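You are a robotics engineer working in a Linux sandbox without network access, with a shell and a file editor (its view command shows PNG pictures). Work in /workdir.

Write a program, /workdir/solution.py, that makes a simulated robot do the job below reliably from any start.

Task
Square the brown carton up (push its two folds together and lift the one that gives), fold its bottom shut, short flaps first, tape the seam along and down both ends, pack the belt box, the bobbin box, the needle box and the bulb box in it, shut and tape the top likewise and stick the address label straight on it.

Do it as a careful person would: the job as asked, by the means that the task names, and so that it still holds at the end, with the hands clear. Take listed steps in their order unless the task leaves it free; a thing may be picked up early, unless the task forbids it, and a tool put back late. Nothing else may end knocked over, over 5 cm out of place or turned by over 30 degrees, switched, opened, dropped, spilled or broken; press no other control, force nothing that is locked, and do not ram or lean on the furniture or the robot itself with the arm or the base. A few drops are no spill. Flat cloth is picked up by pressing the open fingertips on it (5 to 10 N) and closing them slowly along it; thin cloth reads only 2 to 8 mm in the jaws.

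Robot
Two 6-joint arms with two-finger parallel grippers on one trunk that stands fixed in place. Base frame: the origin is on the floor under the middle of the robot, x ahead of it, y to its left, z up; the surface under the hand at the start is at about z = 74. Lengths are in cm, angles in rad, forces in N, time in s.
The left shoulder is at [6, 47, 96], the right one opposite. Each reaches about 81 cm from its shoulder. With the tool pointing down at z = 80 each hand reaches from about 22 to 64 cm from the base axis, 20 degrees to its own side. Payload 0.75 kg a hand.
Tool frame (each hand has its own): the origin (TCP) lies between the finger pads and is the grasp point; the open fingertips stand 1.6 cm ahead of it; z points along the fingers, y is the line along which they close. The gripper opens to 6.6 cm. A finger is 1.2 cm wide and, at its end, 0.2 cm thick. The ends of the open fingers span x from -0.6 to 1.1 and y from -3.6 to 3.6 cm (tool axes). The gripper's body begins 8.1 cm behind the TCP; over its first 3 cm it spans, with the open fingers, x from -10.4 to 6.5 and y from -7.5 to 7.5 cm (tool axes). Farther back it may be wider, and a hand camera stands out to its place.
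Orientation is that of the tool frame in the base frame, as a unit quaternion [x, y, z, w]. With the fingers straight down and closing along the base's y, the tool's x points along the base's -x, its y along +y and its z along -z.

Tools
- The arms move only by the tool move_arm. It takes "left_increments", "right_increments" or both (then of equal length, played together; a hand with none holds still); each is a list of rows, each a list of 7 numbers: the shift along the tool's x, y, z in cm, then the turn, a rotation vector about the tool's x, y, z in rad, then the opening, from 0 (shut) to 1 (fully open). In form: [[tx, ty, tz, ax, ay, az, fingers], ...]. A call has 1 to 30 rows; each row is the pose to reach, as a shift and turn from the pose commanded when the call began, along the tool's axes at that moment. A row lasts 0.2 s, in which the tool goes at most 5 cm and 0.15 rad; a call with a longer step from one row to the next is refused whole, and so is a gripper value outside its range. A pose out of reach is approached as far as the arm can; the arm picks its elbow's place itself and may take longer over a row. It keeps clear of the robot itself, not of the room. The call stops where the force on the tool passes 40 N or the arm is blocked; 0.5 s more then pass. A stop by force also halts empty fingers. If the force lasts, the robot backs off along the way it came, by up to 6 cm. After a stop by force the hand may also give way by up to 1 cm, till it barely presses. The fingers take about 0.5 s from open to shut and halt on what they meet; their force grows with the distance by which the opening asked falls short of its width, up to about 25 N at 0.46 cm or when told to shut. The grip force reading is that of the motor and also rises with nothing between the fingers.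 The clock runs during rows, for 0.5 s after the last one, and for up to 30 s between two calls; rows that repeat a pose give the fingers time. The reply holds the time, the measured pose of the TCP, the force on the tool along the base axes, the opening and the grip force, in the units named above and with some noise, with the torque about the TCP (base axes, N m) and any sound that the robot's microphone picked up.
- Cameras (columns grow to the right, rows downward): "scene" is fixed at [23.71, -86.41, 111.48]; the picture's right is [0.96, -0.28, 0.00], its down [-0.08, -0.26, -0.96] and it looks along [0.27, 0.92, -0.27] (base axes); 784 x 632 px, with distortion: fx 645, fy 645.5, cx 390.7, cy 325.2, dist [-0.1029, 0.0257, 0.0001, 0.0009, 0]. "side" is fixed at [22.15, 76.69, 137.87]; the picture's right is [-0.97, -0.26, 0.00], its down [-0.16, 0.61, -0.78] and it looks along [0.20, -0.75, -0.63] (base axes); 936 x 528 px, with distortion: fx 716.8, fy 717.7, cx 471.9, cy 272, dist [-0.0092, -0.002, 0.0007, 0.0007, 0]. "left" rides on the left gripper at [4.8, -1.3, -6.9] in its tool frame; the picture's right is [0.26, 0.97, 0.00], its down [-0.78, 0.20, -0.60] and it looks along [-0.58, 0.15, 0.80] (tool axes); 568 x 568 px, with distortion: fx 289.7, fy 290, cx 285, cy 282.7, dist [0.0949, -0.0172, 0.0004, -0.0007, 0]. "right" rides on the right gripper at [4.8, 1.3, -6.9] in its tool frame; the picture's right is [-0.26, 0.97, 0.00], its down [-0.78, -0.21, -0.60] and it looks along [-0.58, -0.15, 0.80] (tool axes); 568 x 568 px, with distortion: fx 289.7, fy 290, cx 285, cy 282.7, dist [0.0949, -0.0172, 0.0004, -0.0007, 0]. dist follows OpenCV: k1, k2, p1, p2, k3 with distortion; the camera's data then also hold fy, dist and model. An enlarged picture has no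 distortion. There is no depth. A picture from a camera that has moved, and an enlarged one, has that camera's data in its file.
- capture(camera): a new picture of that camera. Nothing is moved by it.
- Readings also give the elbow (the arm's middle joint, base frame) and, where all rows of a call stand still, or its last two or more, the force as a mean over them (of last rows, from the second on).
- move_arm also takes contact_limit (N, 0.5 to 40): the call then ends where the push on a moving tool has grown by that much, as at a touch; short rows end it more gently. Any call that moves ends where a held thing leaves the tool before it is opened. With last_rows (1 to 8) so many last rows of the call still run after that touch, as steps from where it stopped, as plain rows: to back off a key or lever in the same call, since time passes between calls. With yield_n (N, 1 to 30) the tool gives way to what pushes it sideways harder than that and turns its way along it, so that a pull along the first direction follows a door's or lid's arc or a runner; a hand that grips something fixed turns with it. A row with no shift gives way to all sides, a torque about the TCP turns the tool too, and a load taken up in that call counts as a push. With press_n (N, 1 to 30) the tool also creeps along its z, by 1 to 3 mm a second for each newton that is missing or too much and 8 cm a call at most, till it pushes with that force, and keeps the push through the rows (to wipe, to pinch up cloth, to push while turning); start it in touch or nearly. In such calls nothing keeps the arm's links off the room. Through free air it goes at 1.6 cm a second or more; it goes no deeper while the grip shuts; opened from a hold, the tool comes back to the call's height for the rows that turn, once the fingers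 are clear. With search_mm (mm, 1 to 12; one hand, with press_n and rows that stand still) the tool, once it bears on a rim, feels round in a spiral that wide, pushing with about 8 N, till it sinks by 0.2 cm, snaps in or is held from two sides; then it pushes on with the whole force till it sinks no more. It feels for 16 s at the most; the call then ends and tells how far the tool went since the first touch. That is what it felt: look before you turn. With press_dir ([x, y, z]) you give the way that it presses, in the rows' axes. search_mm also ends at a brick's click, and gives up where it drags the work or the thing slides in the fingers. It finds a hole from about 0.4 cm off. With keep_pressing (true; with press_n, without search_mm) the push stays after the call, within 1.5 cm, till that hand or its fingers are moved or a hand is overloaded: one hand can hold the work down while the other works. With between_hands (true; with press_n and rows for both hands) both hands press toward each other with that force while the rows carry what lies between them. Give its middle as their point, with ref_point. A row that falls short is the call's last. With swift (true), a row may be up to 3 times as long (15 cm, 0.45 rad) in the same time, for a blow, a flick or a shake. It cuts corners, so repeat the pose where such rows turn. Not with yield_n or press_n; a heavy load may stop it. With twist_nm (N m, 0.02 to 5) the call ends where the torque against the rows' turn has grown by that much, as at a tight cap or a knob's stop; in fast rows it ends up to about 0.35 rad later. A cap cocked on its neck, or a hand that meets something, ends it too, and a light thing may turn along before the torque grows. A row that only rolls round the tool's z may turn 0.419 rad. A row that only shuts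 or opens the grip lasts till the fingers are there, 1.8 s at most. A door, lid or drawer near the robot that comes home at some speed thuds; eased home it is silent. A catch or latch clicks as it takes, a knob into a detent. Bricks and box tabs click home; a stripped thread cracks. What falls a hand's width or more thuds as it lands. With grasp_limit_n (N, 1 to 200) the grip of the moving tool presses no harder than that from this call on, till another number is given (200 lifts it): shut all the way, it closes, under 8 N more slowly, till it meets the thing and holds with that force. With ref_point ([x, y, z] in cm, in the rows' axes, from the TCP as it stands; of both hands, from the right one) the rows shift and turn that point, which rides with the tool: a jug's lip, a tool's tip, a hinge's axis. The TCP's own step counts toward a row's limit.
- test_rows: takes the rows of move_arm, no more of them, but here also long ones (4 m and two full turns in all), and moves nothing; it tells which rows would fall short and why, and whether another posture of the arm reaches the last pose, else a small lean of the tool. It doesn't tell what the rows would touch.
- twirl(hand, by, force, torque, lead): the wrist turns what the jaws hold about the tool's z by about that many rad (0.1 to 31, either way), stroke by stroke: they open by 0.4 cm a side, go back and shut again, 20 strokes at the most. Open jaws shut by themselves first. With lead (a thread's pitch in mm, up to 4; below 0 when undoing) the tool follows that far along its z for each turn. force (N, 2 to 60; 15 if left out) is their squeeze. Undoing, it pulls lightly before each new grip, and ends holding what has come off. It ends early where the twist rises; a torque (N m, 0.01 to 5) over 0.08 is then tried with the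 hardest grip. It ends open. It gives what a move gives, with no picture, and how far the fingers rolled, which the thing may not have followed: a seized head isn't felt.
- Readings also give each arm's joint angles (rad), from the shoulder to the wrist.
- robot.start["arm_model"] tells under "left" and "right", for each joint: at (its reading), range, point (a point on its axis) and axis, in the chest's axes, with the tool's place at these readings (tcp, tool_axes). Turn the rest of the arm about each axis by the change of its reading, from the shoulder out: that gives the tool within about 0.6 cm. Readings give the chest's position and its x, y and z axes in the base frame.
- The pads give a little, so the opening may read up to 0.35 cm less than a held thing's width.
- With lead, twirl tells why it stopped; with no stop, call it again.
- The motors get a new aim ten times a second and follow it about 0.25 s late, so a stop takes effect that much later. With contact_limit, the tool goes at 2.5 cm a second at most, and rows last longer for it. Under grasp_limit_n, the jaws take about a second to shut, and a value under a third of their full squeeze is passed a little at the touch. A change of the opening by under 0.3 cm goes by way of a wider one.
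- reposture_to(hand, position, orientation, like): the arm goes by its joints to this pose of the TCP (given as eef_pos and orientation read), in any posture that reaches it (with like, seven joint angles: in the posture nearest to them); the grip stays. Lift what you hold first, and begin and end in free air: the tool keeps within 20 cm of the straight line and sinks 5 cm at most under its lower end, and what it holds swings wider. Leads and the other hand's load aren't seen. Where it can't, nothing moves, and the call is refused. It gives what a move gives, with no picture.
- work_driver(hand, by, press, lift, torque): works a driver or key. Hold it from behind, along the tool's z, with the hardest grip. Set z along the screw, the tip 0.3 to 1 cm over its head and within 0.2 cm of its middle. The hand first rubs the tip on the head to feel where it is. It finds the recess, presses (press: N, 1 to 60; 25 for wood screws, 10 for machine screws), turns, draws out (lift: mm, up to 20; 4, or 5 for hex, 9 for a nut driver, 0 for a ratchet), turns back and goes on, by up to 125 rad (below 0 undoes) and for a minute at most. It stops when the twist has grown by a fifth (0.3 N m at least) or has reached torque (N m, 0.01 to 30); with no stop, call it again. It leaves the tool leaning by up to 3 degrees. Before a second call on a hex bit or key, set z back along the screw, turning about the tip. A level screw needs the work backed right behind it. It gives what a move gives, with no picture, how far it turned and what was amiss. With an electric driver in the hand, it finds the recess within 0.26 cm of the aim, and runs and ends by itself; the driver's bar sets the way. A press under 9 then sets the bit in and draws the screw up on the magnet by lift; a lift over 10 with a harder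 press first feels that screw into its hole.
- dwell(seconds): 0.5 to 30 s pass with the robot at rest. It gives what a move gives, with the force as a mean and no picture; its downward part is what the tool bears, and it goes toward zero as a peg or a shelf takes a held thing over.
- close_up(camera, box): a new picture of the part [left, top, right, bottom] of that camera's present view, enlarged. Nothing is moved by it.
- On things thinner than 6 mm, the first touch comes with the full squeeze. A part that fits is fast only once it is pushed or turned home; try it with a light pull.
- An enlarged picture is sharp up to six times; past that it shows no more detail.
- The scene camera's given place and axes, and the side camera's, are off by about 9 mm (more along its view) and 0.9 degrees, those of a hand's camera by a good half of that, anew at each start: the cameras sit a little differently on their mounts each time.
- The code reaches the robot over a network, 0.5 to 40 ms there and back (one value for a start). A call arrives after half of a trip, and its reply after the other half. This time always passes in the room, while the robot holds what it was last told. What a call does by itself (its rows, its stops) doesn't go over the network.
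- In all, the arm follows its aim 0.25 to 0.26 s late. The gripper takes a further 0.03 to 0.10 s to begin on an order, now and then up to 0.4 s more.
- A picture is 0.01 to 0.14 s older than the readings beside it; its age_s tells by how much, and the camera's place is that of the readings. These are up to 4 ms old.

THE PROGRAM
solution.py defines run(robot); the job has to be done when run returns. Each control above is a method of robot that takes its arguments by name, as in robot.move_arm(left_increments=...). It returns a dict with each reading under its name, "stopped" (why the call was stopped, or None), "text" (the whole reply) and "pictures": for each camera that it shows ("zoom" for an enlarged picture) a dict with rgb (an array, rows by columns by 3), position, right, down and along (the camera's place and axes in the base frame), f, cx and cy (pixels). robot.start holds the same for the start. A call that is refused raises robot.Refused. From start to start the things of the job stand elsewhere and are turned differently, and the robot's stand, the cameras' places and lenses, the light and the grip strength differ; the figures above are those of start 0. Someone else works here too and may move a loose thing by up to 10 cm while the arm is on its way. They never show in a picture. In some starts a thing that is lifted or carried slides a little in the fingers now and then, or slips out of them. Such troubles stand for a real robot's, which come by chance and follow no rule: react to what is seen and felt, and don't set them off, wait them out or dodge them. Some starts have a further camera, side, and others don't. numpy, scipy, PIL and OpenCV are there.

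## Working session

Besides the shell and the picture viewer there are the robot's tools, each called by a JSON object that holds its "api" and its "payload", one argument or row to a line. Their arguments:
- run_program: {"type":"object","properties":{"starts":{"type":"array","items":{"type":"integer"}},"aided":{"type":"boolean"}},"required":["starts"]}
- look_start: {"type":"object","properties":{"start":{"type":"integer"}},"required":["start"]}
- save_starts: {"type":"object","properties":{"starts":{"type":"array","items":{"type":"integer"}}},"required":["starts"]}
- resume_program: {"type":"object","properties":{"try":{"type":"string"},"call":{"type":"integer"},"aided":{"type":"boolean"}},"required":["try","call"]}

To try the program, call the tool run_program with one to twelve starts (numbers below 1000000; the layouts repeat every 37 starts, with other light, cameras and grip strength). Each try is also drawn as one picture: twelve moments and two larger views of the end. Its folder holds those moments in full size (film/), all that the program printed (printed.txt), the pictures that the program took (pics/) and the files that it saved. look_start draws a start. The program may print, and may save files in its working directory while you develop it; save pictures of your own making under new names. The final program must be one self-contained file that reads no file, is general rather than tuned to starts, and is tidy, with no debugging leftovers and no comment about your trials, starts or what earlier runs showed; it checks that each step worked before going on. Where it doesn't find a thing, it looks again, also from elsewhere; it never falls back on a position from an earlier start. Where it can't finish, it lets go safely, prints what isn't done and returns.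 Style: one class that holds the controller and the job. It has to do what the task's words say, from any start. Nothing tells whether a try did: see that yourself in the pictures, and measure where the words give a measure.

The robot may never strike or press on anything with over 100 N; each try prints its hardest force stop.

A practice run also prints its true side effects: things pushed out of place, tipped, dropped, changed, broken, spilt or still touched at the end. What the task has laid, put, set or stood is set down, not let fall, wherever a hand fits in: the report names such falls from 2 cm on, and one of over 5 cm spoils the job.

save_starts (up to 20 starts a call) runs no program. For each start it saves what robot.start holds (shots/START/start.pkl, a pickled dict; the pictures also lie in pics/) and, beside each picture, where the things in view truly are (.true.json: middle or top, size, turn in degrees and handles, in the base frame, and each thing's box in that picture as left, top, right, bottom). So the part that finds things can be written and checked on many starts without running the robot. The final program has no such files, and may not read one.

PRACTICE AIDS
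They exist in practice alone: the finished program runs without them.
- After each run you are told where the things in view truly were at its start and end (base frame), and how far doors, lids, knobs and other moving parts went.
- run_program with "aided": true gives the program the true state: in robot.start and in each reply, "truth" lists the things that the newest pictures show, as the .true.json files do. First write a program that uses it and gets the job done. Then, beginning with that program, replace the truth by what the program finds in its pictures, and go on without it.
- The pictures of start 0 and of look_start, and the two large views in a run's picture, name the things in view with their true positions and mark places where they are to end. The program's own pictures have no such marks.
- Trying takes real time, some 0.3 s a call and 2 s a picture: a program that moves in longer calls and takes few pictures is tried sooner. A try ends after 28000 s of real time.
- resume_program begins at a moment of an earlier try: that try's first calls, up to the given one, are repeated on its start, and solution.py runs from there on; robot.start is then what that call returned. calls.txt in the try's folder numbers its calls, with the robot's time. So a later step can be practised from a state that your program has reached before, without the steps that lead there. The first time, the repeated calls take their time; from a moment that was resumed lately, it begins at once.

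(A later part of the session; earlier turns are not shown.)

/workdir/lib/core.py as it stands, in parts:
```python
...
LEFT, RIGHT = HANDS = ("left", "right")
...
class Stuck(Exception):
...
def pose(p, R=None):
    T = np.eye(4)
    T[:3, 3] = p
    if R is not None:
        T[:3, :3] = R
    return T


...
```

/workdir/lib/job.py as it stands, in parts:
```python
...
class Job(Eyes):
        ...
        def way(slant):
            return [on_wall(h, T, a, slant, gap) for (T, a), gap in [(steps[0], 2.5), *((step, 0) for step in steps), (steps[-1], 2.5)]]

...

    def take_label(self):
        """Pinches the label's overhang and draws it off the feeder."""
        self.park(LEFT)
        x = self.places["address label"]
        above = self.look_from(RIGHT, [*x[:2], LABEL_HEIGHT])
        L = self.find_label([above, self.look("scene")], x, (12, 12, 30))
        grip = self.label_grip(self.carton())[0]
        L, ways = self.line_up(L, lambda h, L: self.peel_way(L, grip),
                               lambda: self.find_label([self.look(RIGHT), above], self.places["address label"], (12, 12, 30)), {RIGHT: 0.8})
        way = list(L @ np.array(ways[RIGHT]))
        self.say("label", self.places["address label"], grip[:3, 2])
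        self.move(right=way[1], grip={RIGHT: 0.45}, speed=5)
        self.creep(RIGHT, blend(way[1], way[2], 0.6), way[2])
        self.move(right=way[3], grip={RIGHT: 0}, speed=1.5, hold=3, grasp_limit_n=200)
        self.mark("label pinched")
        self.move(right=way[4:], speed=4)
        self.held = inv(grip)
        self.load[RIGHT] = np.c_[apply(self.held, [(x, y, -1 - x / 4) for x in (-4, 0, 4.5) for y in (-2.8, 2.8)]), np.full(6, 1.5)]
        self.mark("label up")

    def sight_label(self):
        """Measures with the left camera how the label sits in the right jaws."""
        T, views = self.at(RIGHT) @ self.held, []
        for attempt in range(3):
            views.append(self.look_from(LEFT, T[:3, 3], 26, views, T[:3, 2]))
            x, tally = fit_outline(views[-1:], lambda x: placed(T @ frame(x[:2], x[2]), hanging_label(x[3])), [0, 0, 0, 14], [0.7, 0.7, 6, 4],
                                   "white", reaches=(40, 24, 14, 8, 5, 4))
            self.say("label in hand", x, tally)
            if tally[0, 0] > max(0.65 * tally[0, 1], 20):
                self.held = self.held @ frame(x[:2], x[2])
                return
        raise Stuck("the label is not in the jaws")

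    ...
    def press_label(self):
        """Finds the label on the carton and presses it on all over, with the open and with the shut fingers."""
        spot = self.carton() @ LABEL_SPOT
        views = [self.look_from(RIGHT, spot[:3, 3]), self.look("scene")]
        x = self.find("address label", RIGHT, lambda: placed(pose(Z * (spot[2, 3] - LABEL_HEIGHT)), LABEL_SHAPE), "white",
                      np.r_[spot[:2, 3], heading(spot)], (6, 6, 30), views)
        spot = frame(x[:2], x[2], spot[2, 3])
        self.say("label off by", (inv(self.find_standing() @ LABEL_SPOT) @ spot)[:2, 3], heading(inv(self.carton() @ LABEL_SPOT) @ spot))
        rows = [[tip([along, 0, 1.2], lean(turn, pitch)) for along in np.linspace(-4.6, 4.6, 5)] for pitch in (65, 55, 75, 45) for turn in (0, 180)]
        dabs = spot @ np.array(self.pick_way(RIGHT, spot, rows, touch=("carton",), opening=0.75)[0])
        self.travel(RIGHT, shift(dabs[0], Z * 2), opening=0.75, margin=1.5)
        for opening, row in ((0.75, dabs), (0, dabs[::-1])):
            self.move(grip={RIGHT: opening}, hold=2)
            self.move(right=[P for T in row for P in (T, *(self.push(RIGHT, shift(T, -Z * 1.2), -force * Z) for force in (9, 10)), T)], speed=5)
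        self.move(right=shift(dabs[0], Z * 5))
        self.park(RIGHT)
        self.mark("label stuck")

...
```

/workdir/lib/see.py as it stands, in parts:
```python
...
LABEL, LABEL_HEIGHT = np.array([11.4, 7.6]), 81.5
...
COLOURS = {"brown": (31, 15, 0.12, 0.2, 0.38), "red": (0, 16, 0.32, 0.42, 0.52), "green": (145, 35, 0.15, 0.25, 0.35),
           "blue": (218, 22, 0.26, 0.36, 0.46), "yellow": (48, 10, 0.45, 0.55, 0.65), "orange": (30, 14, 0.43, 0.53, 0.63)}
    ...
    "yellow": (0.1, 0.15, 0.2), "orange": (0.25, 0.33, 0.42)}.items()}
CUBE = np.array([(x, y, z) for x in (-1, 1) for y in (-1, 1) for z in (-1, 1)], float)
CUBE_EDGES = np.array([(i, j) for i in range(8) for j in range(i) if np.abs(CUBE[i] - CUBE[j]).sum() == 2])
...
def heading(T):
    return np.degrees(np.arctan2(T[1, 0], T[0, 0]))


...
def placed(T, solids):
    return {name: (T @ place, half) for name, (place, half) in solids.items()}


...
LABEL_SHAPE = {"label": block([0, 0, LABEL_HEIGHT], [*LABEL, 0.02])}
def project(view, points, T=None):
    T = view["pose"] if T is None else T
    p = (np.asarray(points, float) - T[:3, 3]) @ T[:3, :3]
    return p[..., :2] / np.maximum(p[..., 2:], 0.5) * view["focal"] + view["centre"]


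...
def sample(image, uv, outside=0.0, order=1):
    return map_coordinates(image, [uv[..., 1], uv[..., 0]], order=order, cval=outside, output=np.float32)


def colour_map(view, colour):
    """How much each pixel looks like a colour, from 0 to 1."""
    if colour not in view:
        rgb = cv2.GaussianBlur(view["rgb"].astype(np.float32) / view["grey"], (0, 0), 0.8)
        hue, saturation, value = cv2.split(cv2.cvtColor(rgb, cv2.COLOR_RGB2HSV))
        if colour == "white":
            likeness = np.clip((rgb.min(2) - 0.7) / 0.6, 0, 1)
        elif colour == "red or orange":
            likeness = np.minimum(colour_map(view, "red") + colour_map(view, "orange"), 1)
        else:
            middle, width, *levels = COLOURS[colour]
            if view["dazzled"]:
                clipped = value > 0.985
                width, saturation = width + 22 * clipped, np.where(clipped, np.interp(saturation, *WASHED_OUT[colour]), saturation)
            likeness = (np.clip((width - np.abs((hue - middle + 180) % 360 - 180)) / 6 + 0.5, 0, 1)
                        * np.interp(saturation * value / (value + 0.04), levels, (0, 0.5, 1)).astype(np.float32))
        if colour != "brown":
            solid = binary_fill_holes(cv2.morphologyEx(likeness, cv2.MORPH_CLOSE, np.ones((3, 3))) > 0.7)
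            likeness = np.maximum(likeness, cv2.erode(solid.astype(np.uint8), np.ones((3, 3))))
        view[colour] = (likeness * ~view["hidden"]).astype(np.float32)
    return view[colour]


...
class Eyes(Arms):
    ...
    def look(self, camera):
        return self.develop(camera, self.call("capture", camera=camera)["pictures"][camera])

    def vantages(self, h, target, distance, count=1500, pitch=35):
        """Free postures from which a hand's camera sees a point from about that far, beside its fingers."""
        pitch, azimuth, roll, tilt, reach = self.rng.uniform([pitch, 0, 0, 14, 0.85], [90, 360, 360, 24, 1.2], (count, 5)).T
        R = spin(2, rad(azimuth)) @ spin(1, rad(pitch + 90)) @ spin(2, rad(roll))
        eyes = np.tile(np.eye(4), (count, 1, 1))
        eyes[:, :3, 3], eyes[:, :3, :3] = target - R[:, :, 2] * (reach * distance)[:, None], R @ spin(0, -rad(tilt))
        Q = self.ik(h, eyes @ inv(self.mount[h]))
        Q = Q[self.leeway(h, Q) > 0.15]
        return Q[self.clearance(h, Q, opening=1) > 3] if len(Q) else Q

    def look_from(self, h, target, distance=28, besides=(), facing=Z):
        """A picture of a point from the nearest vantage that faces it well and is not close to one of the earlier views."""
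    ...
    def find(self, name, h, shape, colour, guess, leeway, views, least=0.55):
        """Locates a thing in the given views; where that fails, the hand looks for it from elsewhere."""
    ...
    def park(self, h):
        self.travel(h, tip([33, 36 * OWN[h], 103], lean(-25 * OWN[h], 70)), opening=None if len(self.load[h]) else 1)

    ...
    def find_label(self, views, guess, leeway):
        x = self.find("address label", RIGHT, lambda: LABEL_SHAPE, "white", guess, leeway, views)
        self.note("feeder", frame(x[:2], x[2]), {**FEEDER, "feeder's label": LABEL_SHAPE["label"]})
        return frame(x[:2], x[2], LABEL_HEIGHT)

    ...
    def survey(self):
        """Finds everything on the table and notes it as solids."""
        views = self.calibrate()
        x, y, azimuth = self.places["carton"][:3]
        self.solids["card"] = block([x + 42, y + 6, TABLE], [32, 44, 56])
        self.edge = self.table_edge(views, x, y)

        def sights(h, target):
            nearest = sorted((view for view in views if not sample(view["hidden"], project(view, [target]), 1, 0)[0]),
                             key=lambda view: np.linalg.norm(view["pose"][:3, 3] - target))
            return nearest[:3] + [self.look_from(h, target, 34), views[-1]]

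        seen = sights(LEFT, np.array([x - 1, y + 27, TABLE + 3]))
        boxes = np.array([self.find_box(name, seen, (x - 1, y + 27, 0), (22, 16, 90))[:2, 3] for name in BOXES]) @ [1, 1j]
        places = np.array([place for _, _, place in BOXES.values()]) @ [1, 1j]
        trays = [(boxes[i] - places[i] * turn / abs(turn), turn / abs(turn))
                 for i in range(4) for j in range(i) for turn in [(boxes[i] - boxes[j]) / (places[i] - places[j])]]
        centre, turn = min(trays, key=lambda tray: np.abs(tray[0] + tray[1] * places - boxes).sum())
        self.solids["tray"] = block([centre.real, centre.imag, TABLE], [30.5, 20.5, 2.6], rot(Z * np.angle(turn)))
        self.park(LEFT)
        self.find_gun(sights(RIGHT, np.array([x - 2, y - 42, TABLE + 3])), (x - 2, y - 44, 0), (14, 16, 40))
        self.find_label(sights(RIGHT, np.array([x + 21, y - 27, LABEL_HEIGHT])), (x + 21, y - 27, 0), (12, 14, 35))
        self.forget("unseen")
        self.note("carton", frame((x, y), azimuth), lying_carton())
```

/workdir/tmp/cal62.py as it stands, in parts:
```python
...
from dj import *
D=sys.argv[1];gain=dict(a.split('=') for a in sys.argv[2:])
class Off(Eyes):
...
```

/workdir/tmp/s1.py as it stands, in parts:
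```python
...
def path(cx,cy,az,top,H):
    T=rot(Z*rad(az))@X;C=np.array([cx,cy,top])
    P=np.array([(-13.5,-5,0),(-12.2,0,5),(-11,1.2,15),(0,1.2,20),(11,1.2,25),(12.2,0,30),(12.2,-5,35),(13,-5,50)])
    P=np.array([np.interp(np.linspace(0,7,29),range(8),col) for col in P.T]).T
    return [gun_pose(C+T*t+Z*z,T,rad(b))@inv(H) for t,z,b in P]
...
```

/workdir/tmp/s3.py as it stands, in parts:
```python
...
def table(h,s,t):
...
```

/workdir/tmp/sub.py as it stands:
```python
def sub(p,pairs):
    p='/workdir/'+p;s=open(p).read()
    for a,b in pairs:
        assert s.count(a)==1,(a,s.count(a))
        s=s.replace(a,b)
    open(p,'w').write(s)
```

View /workdir/tmp/m.png

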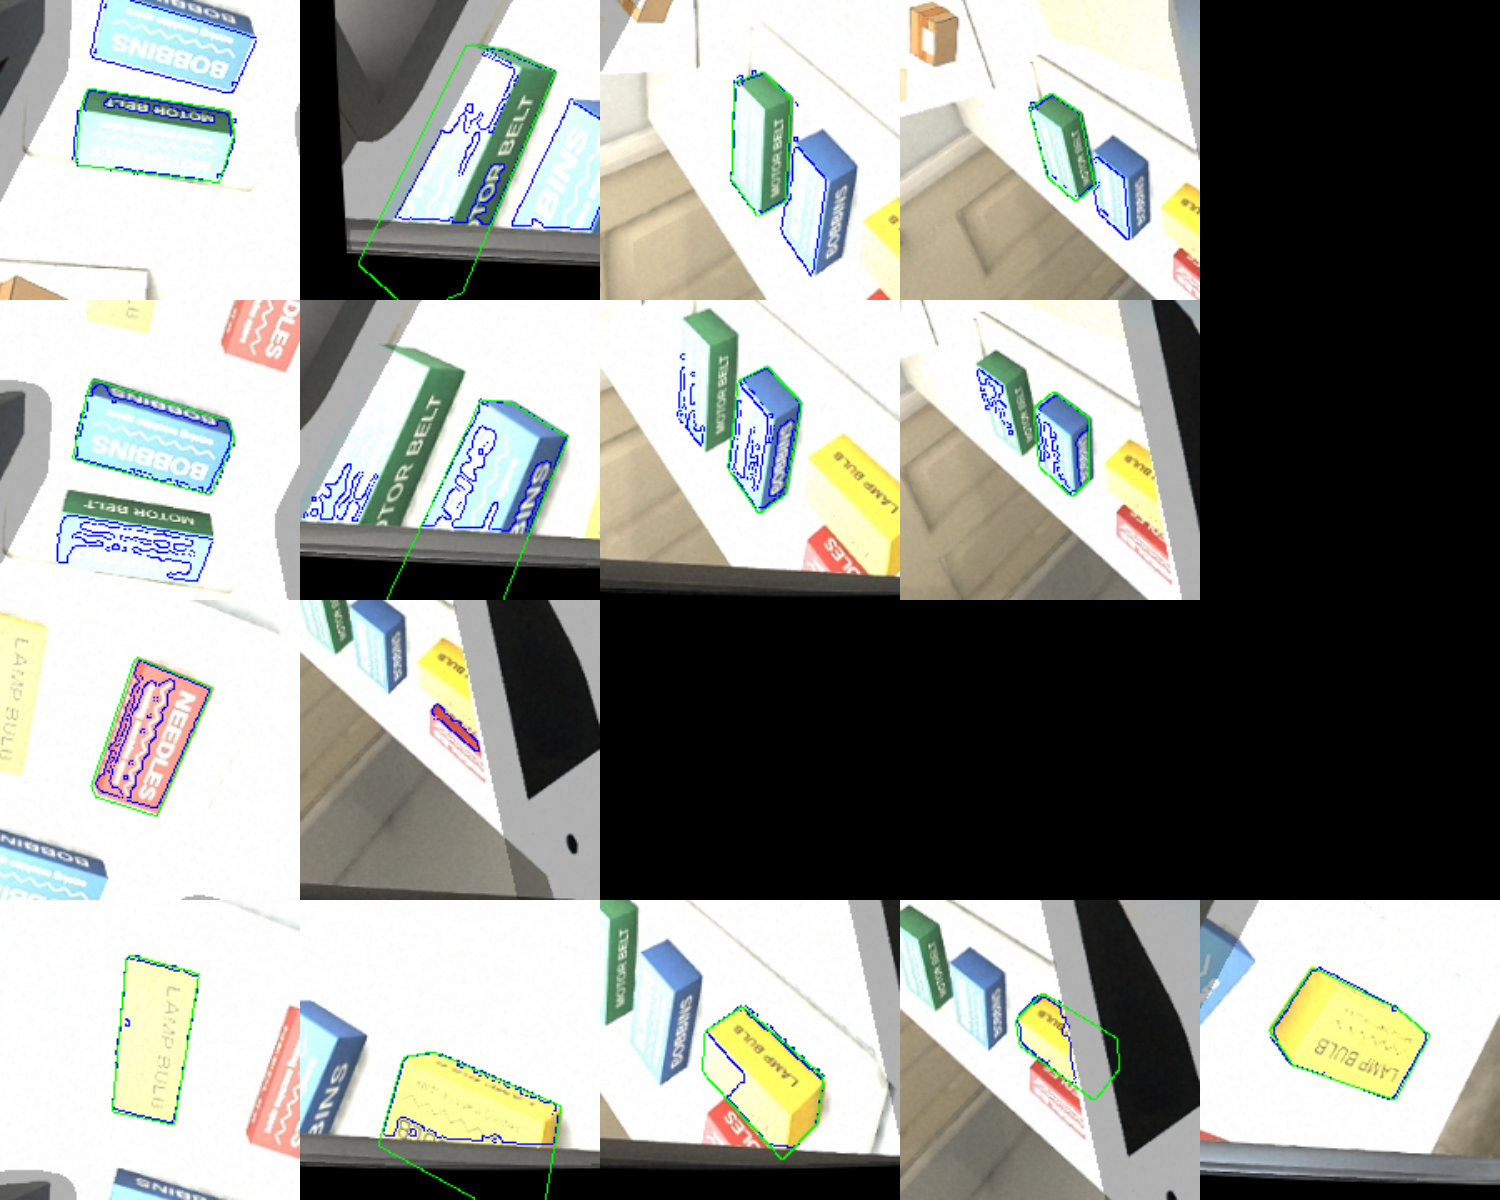

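```bash
cd /workdir && cp lib/see_v10.py lib/see.py && python - <<'E'
import sys; sys.path.insert(0,'tmp')
from sub import sub
sub('lib/see.py',[('''            middle, width, *levels = COLOURS[colour]
            likeness = (np.clip((width - np.abs((hue - middle + 180) % 360 - 180)) / 6 + 0.5, 0, 1)
                        * np.interp(saturation * value / (value + 0.04), levels, (0, 0.5, 1)).astype(np.float32))
''','''            likeness = tint(*COLOURS[colour])
            if view["grey"].min() > 248:
                likeness = np.where(value > 0.985, tint(*WASHED_OUT[colour]), likeness)
'''),
('''    """How much each pixel looks like a colour, from 0 to 1."""
''','''    """How much each pixel looks like a colour, from 0 to 1."""
    def tint(middle, width, *levels):
        return (np.clip((width - np.abs((hue - middle + 180) % 360 - 180)) / 6 + 0.5, 0, 1)
                * np.interp(saturation * value / (value + 0.04), levels, (0, 0.5, 1)).astype(np.float32))

'''),
('''CUBE = np''','''# what is left of the colours where an overexposed picture is clipped
WASHED_OUT = {"brown": (44, 28, 0.008, 0.02, 0.04), "red": (0, 16, 0.05, 0.09, 0.13), "green": (155, 45, 0.008, 0.02, 0.04),
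              "blue": (203, 37, 0.008, 0.02, 0.04), "yellow": (54, 16, 0.08, 0.11, 0.14), "orange": (42, 26, 0.3, 0.38, 0.46)}
CUBE = np'''),
('''    def vantages(self''','''    def keen(self, h):
        """That hand, or the other one if its camera is too bright to tell white from the table."""
        return HANDS[h == LEFT] if np.max(self.grey.get(h, 0)) > 230 else h

    def vantages(self'''),
('''x = self.find("address label", RIGHT, lambda: LABEL_SHAPE''','''x = self.find("address label", self.keen(RIGHT), lambda: LABEL_SHAPE'''),
('''        def sights(h, target):
            nearest = sorted((view for view in views if not sample(view["hidden"], project(view, [target]), 1, 0)[0]),
                             key=lambda view: np.linalg.norm(view["pose"][:3, 3] - target))
''','''        def sights(h, target):
            nearest = sorted((view for view in views if not sample(view["hidden"], project(view, [target]), 1, 0)[0]),
                             key=lambda view: (self.keen(view["camera"]) != view["camera"], np.linalg.norm(view["pose"][:3, 3] - target)))
'''),
('''        self.find_label(sights(RIGHT, np.array([x + 21, y - 27, LABEL_HEIGHT])), (x + 21, y - 27, 0), (12, 14, 35))
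''','''        self.find_label(sights(self.keen(RIGHT), np.array([x + 21, y - 27, LABEL_HEIGHT])), (x + 21, y - 27, 0), (12, 14, 35))
        self.park(LEFT)
''')])
sub('lib/job.py',[('''        self.park(LEFT)
        x = self.places["address label"]
        above = self.look_from(RIGHT, [*x[:2], LABEL_HEIGHT])
        L = self.find_label([above, self.look("scene")], x, (12, 12, 30))
''','''        x = self.places["address label"]
        above = self.look_for_white([*x[:2], LABEL_HEIGHT])
        L = self.find_label([above, self.look("scene")], x, (12, 12, 30))
        self.park(LEFT)
'''),
('''    def take_label(self):''','''    def look_for_white(self, target):
        """A picture by the right hand, or by the left one if that sees white better; the other hand keeps out of the way."""
        h = self.keen(RIGHT)
        self.park(HANDS[h == LEFT])
        return self.look_from(h, target)

    def take_label(self):'''),
('''        raise Stuck("the label is not in the jaws")''','''        if self.keen(LEFT) == LEFT:
            raise Stuck("the label is not in the jaws")'''),
('''        views = [self.look_from(RIGHT, spot[:3, 3]), self.look("scene")]
        x = self.find("address label", RIGHT, lambda: placed(pose(Z * (spot[2, 3] - LABEL_HEIGHT)), LABEL_SHAPE), "white",
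                      np.r_[spot[:2, 3], heading(spot)], (6, 6, 30), views)
''','''        views = [self.look_for_white(spot[:3, 3]), self.look("scene")]
        x = self.find("address label", self.keen(RIGHT), lambda: placed(pose(Z * (spot[2, 3] - LABEL_HEIGHT)), LABEL_SHAPE), "white",
                      np.r_[spot[:2, 3], heading(spot)], (6, 6, 30), views)
        self.park(LEFT)
''')])
E
python tmp/cal62.py runs/116_start62 && python tmp/box62.py left && python tmp/cal62.py runs/116_start61 && python tmp/cal62.py runs/116_start61 right=2.4 && python tmp/cal62.py runs/116_start61 right=1.6 left=1.4
cat > tmp/greys.py <<'E'
import re,glob,sys
src=open('/workdir/tmp/cal62.py').read().split('c=Off()')[0].replace("D=sys.argv[1];gain=dict(a.split('=') for a in sys.argv[2:])","gain={}")
exec(src)
for D in sorted(glob.glob('/workdir/runs/11[2-6]_start*')):
    c=Off()
    for k in('left','right','scene'):
        for i in range(2): c.look(k)
    print(D[-2:],{k[0]:int(v.max()) for k,v in c.grey.items()},end='; ')
E
python tmp/greys.py
```

```text
1.505368709564209 {'scene': array([164., 165., 158.], dtype=float32), 'left': array([255., 254., 253.], dtype=float32), 'right': array([129. , 129.5, 124.5], dtype=float32)}
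[[ 83 143  75 186  58  74  79  83 139 138 146 197 136  82  99 139 128  87 179  93 126]
 [127 172 102 197 100  87  81  83 181 165 146 197 136  95 105 156 128  87 179  93 126]]
carton [43.45 -5.91  8.36]
mounts [[ 0.28  0.08 -0.9  -0.55  0.62  0.43]
 [ 0.17 -0.18  0.88  0.64  0.2   0.19]
 [ 0.42  0.62 -0.19 -0.13 -0.58  0.02]]
offs [[ 0.38 -0.12 -0.15 -1.62  1.33 -0.98]
 [ 0.82 -0.06 -0.24 -2.17  1.28  2.26]]
belt box 0 [-0.6  0.3  1.2] [38 38]
belt box 2 [-1.1  0.1  1.2] [21 26]
belt box 5 [ 0.1 -0.3 -0.9] [29 29]
belt box 8 [-0.8 -0.1  0.2] [20 22]
bobbin box 0 [-0.2 -0.1  0.1] [31 43]
bobbin box 2 [-0.8 -0.   1. ] [29 34]
bobbin box 5 [ 0.  -0.4 -0.9] [26 29]
bobbin box 8 [-0.5 -0.4 -8.4] [16 21]
needle box 0 [-0.3 -0.1  0.2] [36 43]
needle box 8 None [ 6 17]
bulb box 0 [-0.3  0.1  0.3] [47 47]
bulb box 2 [-0.6 -0.4  0.5] [26 32]
bulb box 5 [ 0.1 -0.7 -0.3] [30 34]
bulb box 8 [-0.4 -0.9 19. ] [13 14]
bulb box 9 [-0.3 -0.5  1.8] [36 36]
bulb box 10 [ 0.  -0.3 -0.4] [20 30]
1.6023943424224854 {'scene': array([172., 175., 173.], dtype=float32), 'left': array([191.5, 184. , 180.5], dtype=float32), 'right': array([156., 159., 154.], dtype=float32)}
[[128 171 143  82 128  96 123  87 227 190 179  88 144  80 139 103 102 102 165 212  83]
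 [129 172 143  83 129  96 123  87 227 192 180  90 145  80 139 103 103 102 167 212  85]]
carton [42.72 -1.23  7.82]
mounts [[ 0.26  0.12  0.37 -0.53 -0.23 -0.3 ]
 [-0.02  0.37  0.46  0.27 -0.29 -0.19]
 [-0.37 -0.02 -0.22  0.17 -1.66 -0.42]]
offs [[-1.22 -0.45  0.24  3.57  2.75  2.19]
 [-0.68 -0.07  0.04  1.92  2.53  0.78]]
FAILED
1.8027710914611816 {'scene': array([172., 175., 173.], dtype=float32), 'left': array([191.5, 184. , 180.5], dtype=float32), 'right': array([255., 255., 255.], dtype=float32)}
[[128 171 146  82 128  96 122  89 227 190 149  47 109  82  44  39  38  57 126 148  82]
 [129 172 146  84 129  96 122  89 227 192 186  91 142  83 135  96 102  99 157 204  84]]
carton [42.74 -1.22  7.84]
mounts [[ 0.26  0.11  0.37 -0.53 -0.23 -0.3 ]
 [-0.09  0.19  0.48  0.04 -0.21 -0.12]
 [-0.37 -0.02 -0.21  0.18 -1.65 -0.41]]
offs [[-1.24 -0.45  0.24  3.57  2.75  2.19]
 [-0.63 -0.2   0.05  1.83  2.49  0.63]]
1.7812747955322266 {'scene': array([172., 175., 173.], dtype=float32), 'left': array([255., 255., 252.], dtype=float32), 'right': array([245., 247., 240.], dtype=float32)}
[[120 174 139  82 123  98 121  80 234 187 152  66 109  82  55  60  43  67 164 200  83]
 [127 175 143  83 127  99 122  88 234 194 180  86 136  82 139  99 102  99 166 204  85]]
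carton [42.78 -1.17  7.76]
mounts [[ 0.22  0.06  0.45 -0.59 -0.17 -0.24]
 [-0.04  0.35  0.53  0.32 -0.25 -0.15]
 [-0.37 -0.04 -0.17  0.17 -1.65 -0.41]]
offs [[-1.25 -0.32  0.22  3.53  2.71  1.98]
 [-0.67 -0.12  0.01  1.93  2.48  0.81]]
36 {'l': 176, 'r': 167, 's': 176}; 37 {'l': 179, 'r': 192, 's': 191}; 38 {'l': 207, 'r': 161, 's': 209}; 39 {'l': 184, 'r': 183, 's': 161}; 40 {'l': 171, 'r': 164, 's': 191}; 41 {'l': 180, 'r': 171, 's': 165}; 42 {'l': 206, 'r': 162, 's': 156}; 43 {'l': 215, 'r': 172, 's': 201}; 44 {'l': 187, 'r': 189, 's': 199}; 45 {'l': 184, 'r': 160, 's': 176}; 46 {'l': 170, 'r': 166, 's': 188}; 47 {'l': 161, 'r': 165, 's': 212}; 48 {'l': 196, 'r': 154, 's': 177}; 49 {'l': 170, 'r': 149, 's': 180}; 50 {'l': 186, 'r': 184, 's': 167}; 51 {'l': 173, 'r': 205, 's': 165}; 52 {'l': 160, 'r': 154, 's': 165}; 53 {'l': 203, 'r': 159, 's': 196}; 54 {'l': 175, 'r': 174, 's': 178}; 55 {'l': 199, 'r': 160, 's': 161}; 56 {'l': 182, 'r': 184, 's': 179}; 57 {'l': 187, 'r': 171, 's': 176}; 58 {'l': 215, 'r': 165, 's': 167}; 59 {'l': 178, 'r': 196, 's': 184}; 60 {'l': 176, 'r': 169, 's': 178}; 61 {'l': 191, 'r': 159, 's': 175}; 62 {'l': 255, 'r': 133, 's': 167}; 63 {'l': 190, 'r': 166, 's': 175}; 64 {'l': 187, 'r': 159, 's': 181}; 65 {'l': 175, 'r': 181, 's': 210}; 
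```

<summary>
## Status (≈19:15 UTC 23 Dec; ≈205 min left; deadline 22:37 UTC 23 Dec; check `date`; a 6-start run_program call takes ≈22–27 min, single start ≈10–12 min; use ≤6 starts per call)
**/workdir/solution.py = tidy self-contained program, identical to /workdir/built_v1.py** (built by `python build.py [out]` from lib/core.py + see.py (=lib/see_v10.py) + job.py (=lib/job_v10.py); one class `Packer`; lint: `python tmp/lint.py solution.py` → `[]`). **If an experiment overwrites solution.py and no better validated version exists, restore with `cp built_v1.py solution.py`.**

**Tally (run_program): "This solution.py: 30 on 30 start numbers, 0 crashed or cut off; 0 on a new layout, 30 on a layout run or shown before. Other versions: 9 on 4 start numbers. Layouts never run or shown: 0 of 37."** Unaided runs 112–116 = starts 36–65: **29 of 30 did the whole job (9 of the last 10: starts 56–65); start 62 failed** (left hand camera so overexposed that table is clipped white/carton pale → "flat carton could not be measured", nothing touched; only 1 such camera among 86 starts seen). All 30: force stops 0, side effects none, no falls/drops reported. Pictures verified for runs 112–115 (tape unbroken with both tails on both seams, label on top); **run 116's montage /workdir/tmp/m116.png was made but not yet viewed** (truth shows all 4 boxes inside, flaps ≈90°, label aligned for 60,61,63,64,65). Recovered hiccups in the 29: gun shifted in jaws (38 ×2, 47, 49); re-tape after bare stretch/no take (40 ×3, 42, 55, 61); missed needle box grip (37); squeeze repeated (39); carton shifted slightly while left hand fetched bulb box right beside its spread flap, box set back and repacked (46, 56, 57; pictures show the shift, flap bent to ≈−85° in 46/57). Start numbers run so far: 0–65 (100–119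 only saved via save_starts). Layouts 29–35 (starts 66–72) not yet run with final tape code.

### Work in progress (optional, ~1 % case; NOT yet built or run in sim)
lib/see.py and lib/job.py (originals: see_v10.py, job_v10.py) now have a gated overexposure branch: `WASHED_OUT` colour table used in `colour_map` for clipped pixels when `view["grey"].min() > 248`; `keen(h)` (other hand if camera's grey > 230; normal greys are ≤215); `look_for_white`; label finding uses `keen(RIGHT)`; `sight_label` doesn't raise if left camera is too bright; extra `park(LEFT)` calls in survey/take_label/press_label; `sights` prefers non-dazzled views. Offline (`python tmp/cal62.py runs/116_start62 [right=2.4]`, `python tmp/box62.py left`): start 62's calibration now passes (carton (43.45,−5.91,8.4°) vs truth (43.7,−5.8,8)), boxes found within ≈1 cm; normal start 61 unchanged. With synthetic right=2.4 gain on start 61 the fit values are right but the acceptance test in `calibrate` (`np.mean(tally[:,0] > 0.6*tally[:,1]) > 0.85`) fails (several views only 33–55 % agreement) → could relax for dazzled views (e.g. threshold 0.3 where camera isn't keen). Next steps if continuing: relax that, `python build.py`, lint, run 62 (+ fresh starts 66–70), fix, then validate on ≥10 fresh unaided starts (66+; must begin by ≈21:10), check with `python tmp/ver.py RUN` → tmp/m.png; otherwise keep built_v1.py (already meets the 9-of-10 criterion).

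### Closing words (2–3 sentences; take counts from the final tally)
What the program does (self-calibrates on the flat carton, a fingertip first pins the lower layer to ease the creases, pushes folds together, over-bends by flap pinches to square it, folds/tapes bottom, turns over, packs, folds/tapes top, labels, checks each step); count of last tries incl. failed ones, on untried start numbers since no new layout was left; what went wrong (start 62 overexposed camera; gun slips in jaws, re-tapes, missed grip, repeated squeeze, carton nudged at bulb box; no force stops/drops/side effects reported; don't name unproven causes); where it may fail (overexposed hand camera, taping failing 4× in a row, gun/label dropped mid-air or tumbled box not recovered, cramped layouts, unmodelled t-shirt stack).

```bash
cd /workdir && cmp solution.py built_v1.py && wc -l solution.py && diff lib/see.py lib/see_v10.py; diff lib/job.py lib/job_v10.py
```

```text
1904 solution.py
19,21d18
< # what is left of the colours where an overexposed picture is clipped
< WASHED_OUT = {"brown": (44, 28, 0.008, 0.02, 0.04), "red": (0, 16, 0.05, 0.09, 0.13), "green": (155, 45, 0.008, 0.02, 0.04),
<               "blue": (203, 37, 0.008, 0.02, 0.04), "yellow": (54, 16, 0.08, 0.11, 0.14), "orange": (42, 26, 0.3, 0.38, 0.46)}
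120,123d116
<     def tint(middle, width, *levels):
<         return (np.clip((width - np.abs((hue - middle + 180) % 360 - 180)) / 6 + 0.5, 0, 1)
<                 * np.interp(saturation * value / (value + 0.04), levels, (0, 0.5, 1)).astype(np.float32))
< 
132,134c125,127
<             likeness = tint(*COLOURS[colour])
<             if view["grey"].min() > 248:
<                 likeness = np.where(value > 0.985, tint(*WASHED_OUT[colour]), likeness)
---
>             middle, width, *levels = COLOURS[colour]
>             likeness = (np.clip((width - np.abs((hue - middle + 180) % 360 - 180)) / 6 + 0.5, 0, 1)
>                         * np.interp(saturation * value / (value + 0.04), levels, (0, 0.5, 1)).astype(np.float32))
272,275d264
<     def keen(self, h):
<         """That hand, or the other one if its camera is too bright to tell white from the table."""
<         return HANDS[h == LEFT] if np.max(self.grey.get(h, 0)) > 230 else h
< 
385c374
<         x = self.find("address label", self.keen(RIGHT), lambda: LABEL_SHAPE, "white", guess, leeway, views)
---
>         x = self.find("address label", RIGHT, lambda: LABEL_SHAPE, "white", guess, leeway, views)
406c395
<                              key=lambda view: (self.keen(view["camera"]) != view["camera"], np.linalg.norm(view["pose"][:3, 3] - target)))
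---
>                              key=lambda view: np.linalg.norm(view["pose"][:3, 3] - target))
418,419c407
<         self.find_label(sights(self.keen(RIGHT), np.array([x + 21, y - 27, LABEL_HEIGHT])), (x + 21, y - 27, 0), (12, 14, 35))
<         self.park(LEFT)
---
>         self.find_label(sights(RIGHT, np.array([x + 21, y - 27, LABEL_HEIGHT])), (x + 21, y - 27, 0), (12, 14, 35))
1059,1064d1058
<     def look_for_white(self, target):
<         """A picture by the right hand, or by the left one if that sees white better; the other hand keeps out of the way."""
<         h = self.keen(RIGHT)
<         self.park(HANDS[h == LEFT])
<         return self.look_from(h, target)
< 
1066a1061
>         self.park(LEFT)
1068c1063
<         above = self.look_for_white([*x[:2], LABEL_HEIGHT])
---
>         above = self.look_from(RIGHT, [*x[:2], LABEL_HEIGHT])
1070d1064
<         self.park(LEFT)
1096,1097c1090
<         if self.keen(LEFT) == LEFT:
<             raise Stuck("the label is not in the jaws")
---
>         raise Stuck("the label is not in the jaws")
1123,1124c1116,1117
<         views = [self.look_for_white(spot[:3, 3]), self.look("scene")]
<         x = self.find("address label", self.keen(RIGHT), lambda: placed(pose(Z * (spot[2, 3] - LABEL_HEIGHT)), LABEL_SHAPE), "white",
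---
>         views = [self.look_from(RIGHT, spot[:3, 3]), self.look("scene")]
>         x = self.find("address label", RIGHT, lambda: placed(pose(Z * (spot[2, 3] - LABEL_HEIGHT)), LABEL_SHAPE), "white",
1126d1118
<         self.park(LEFT)
```

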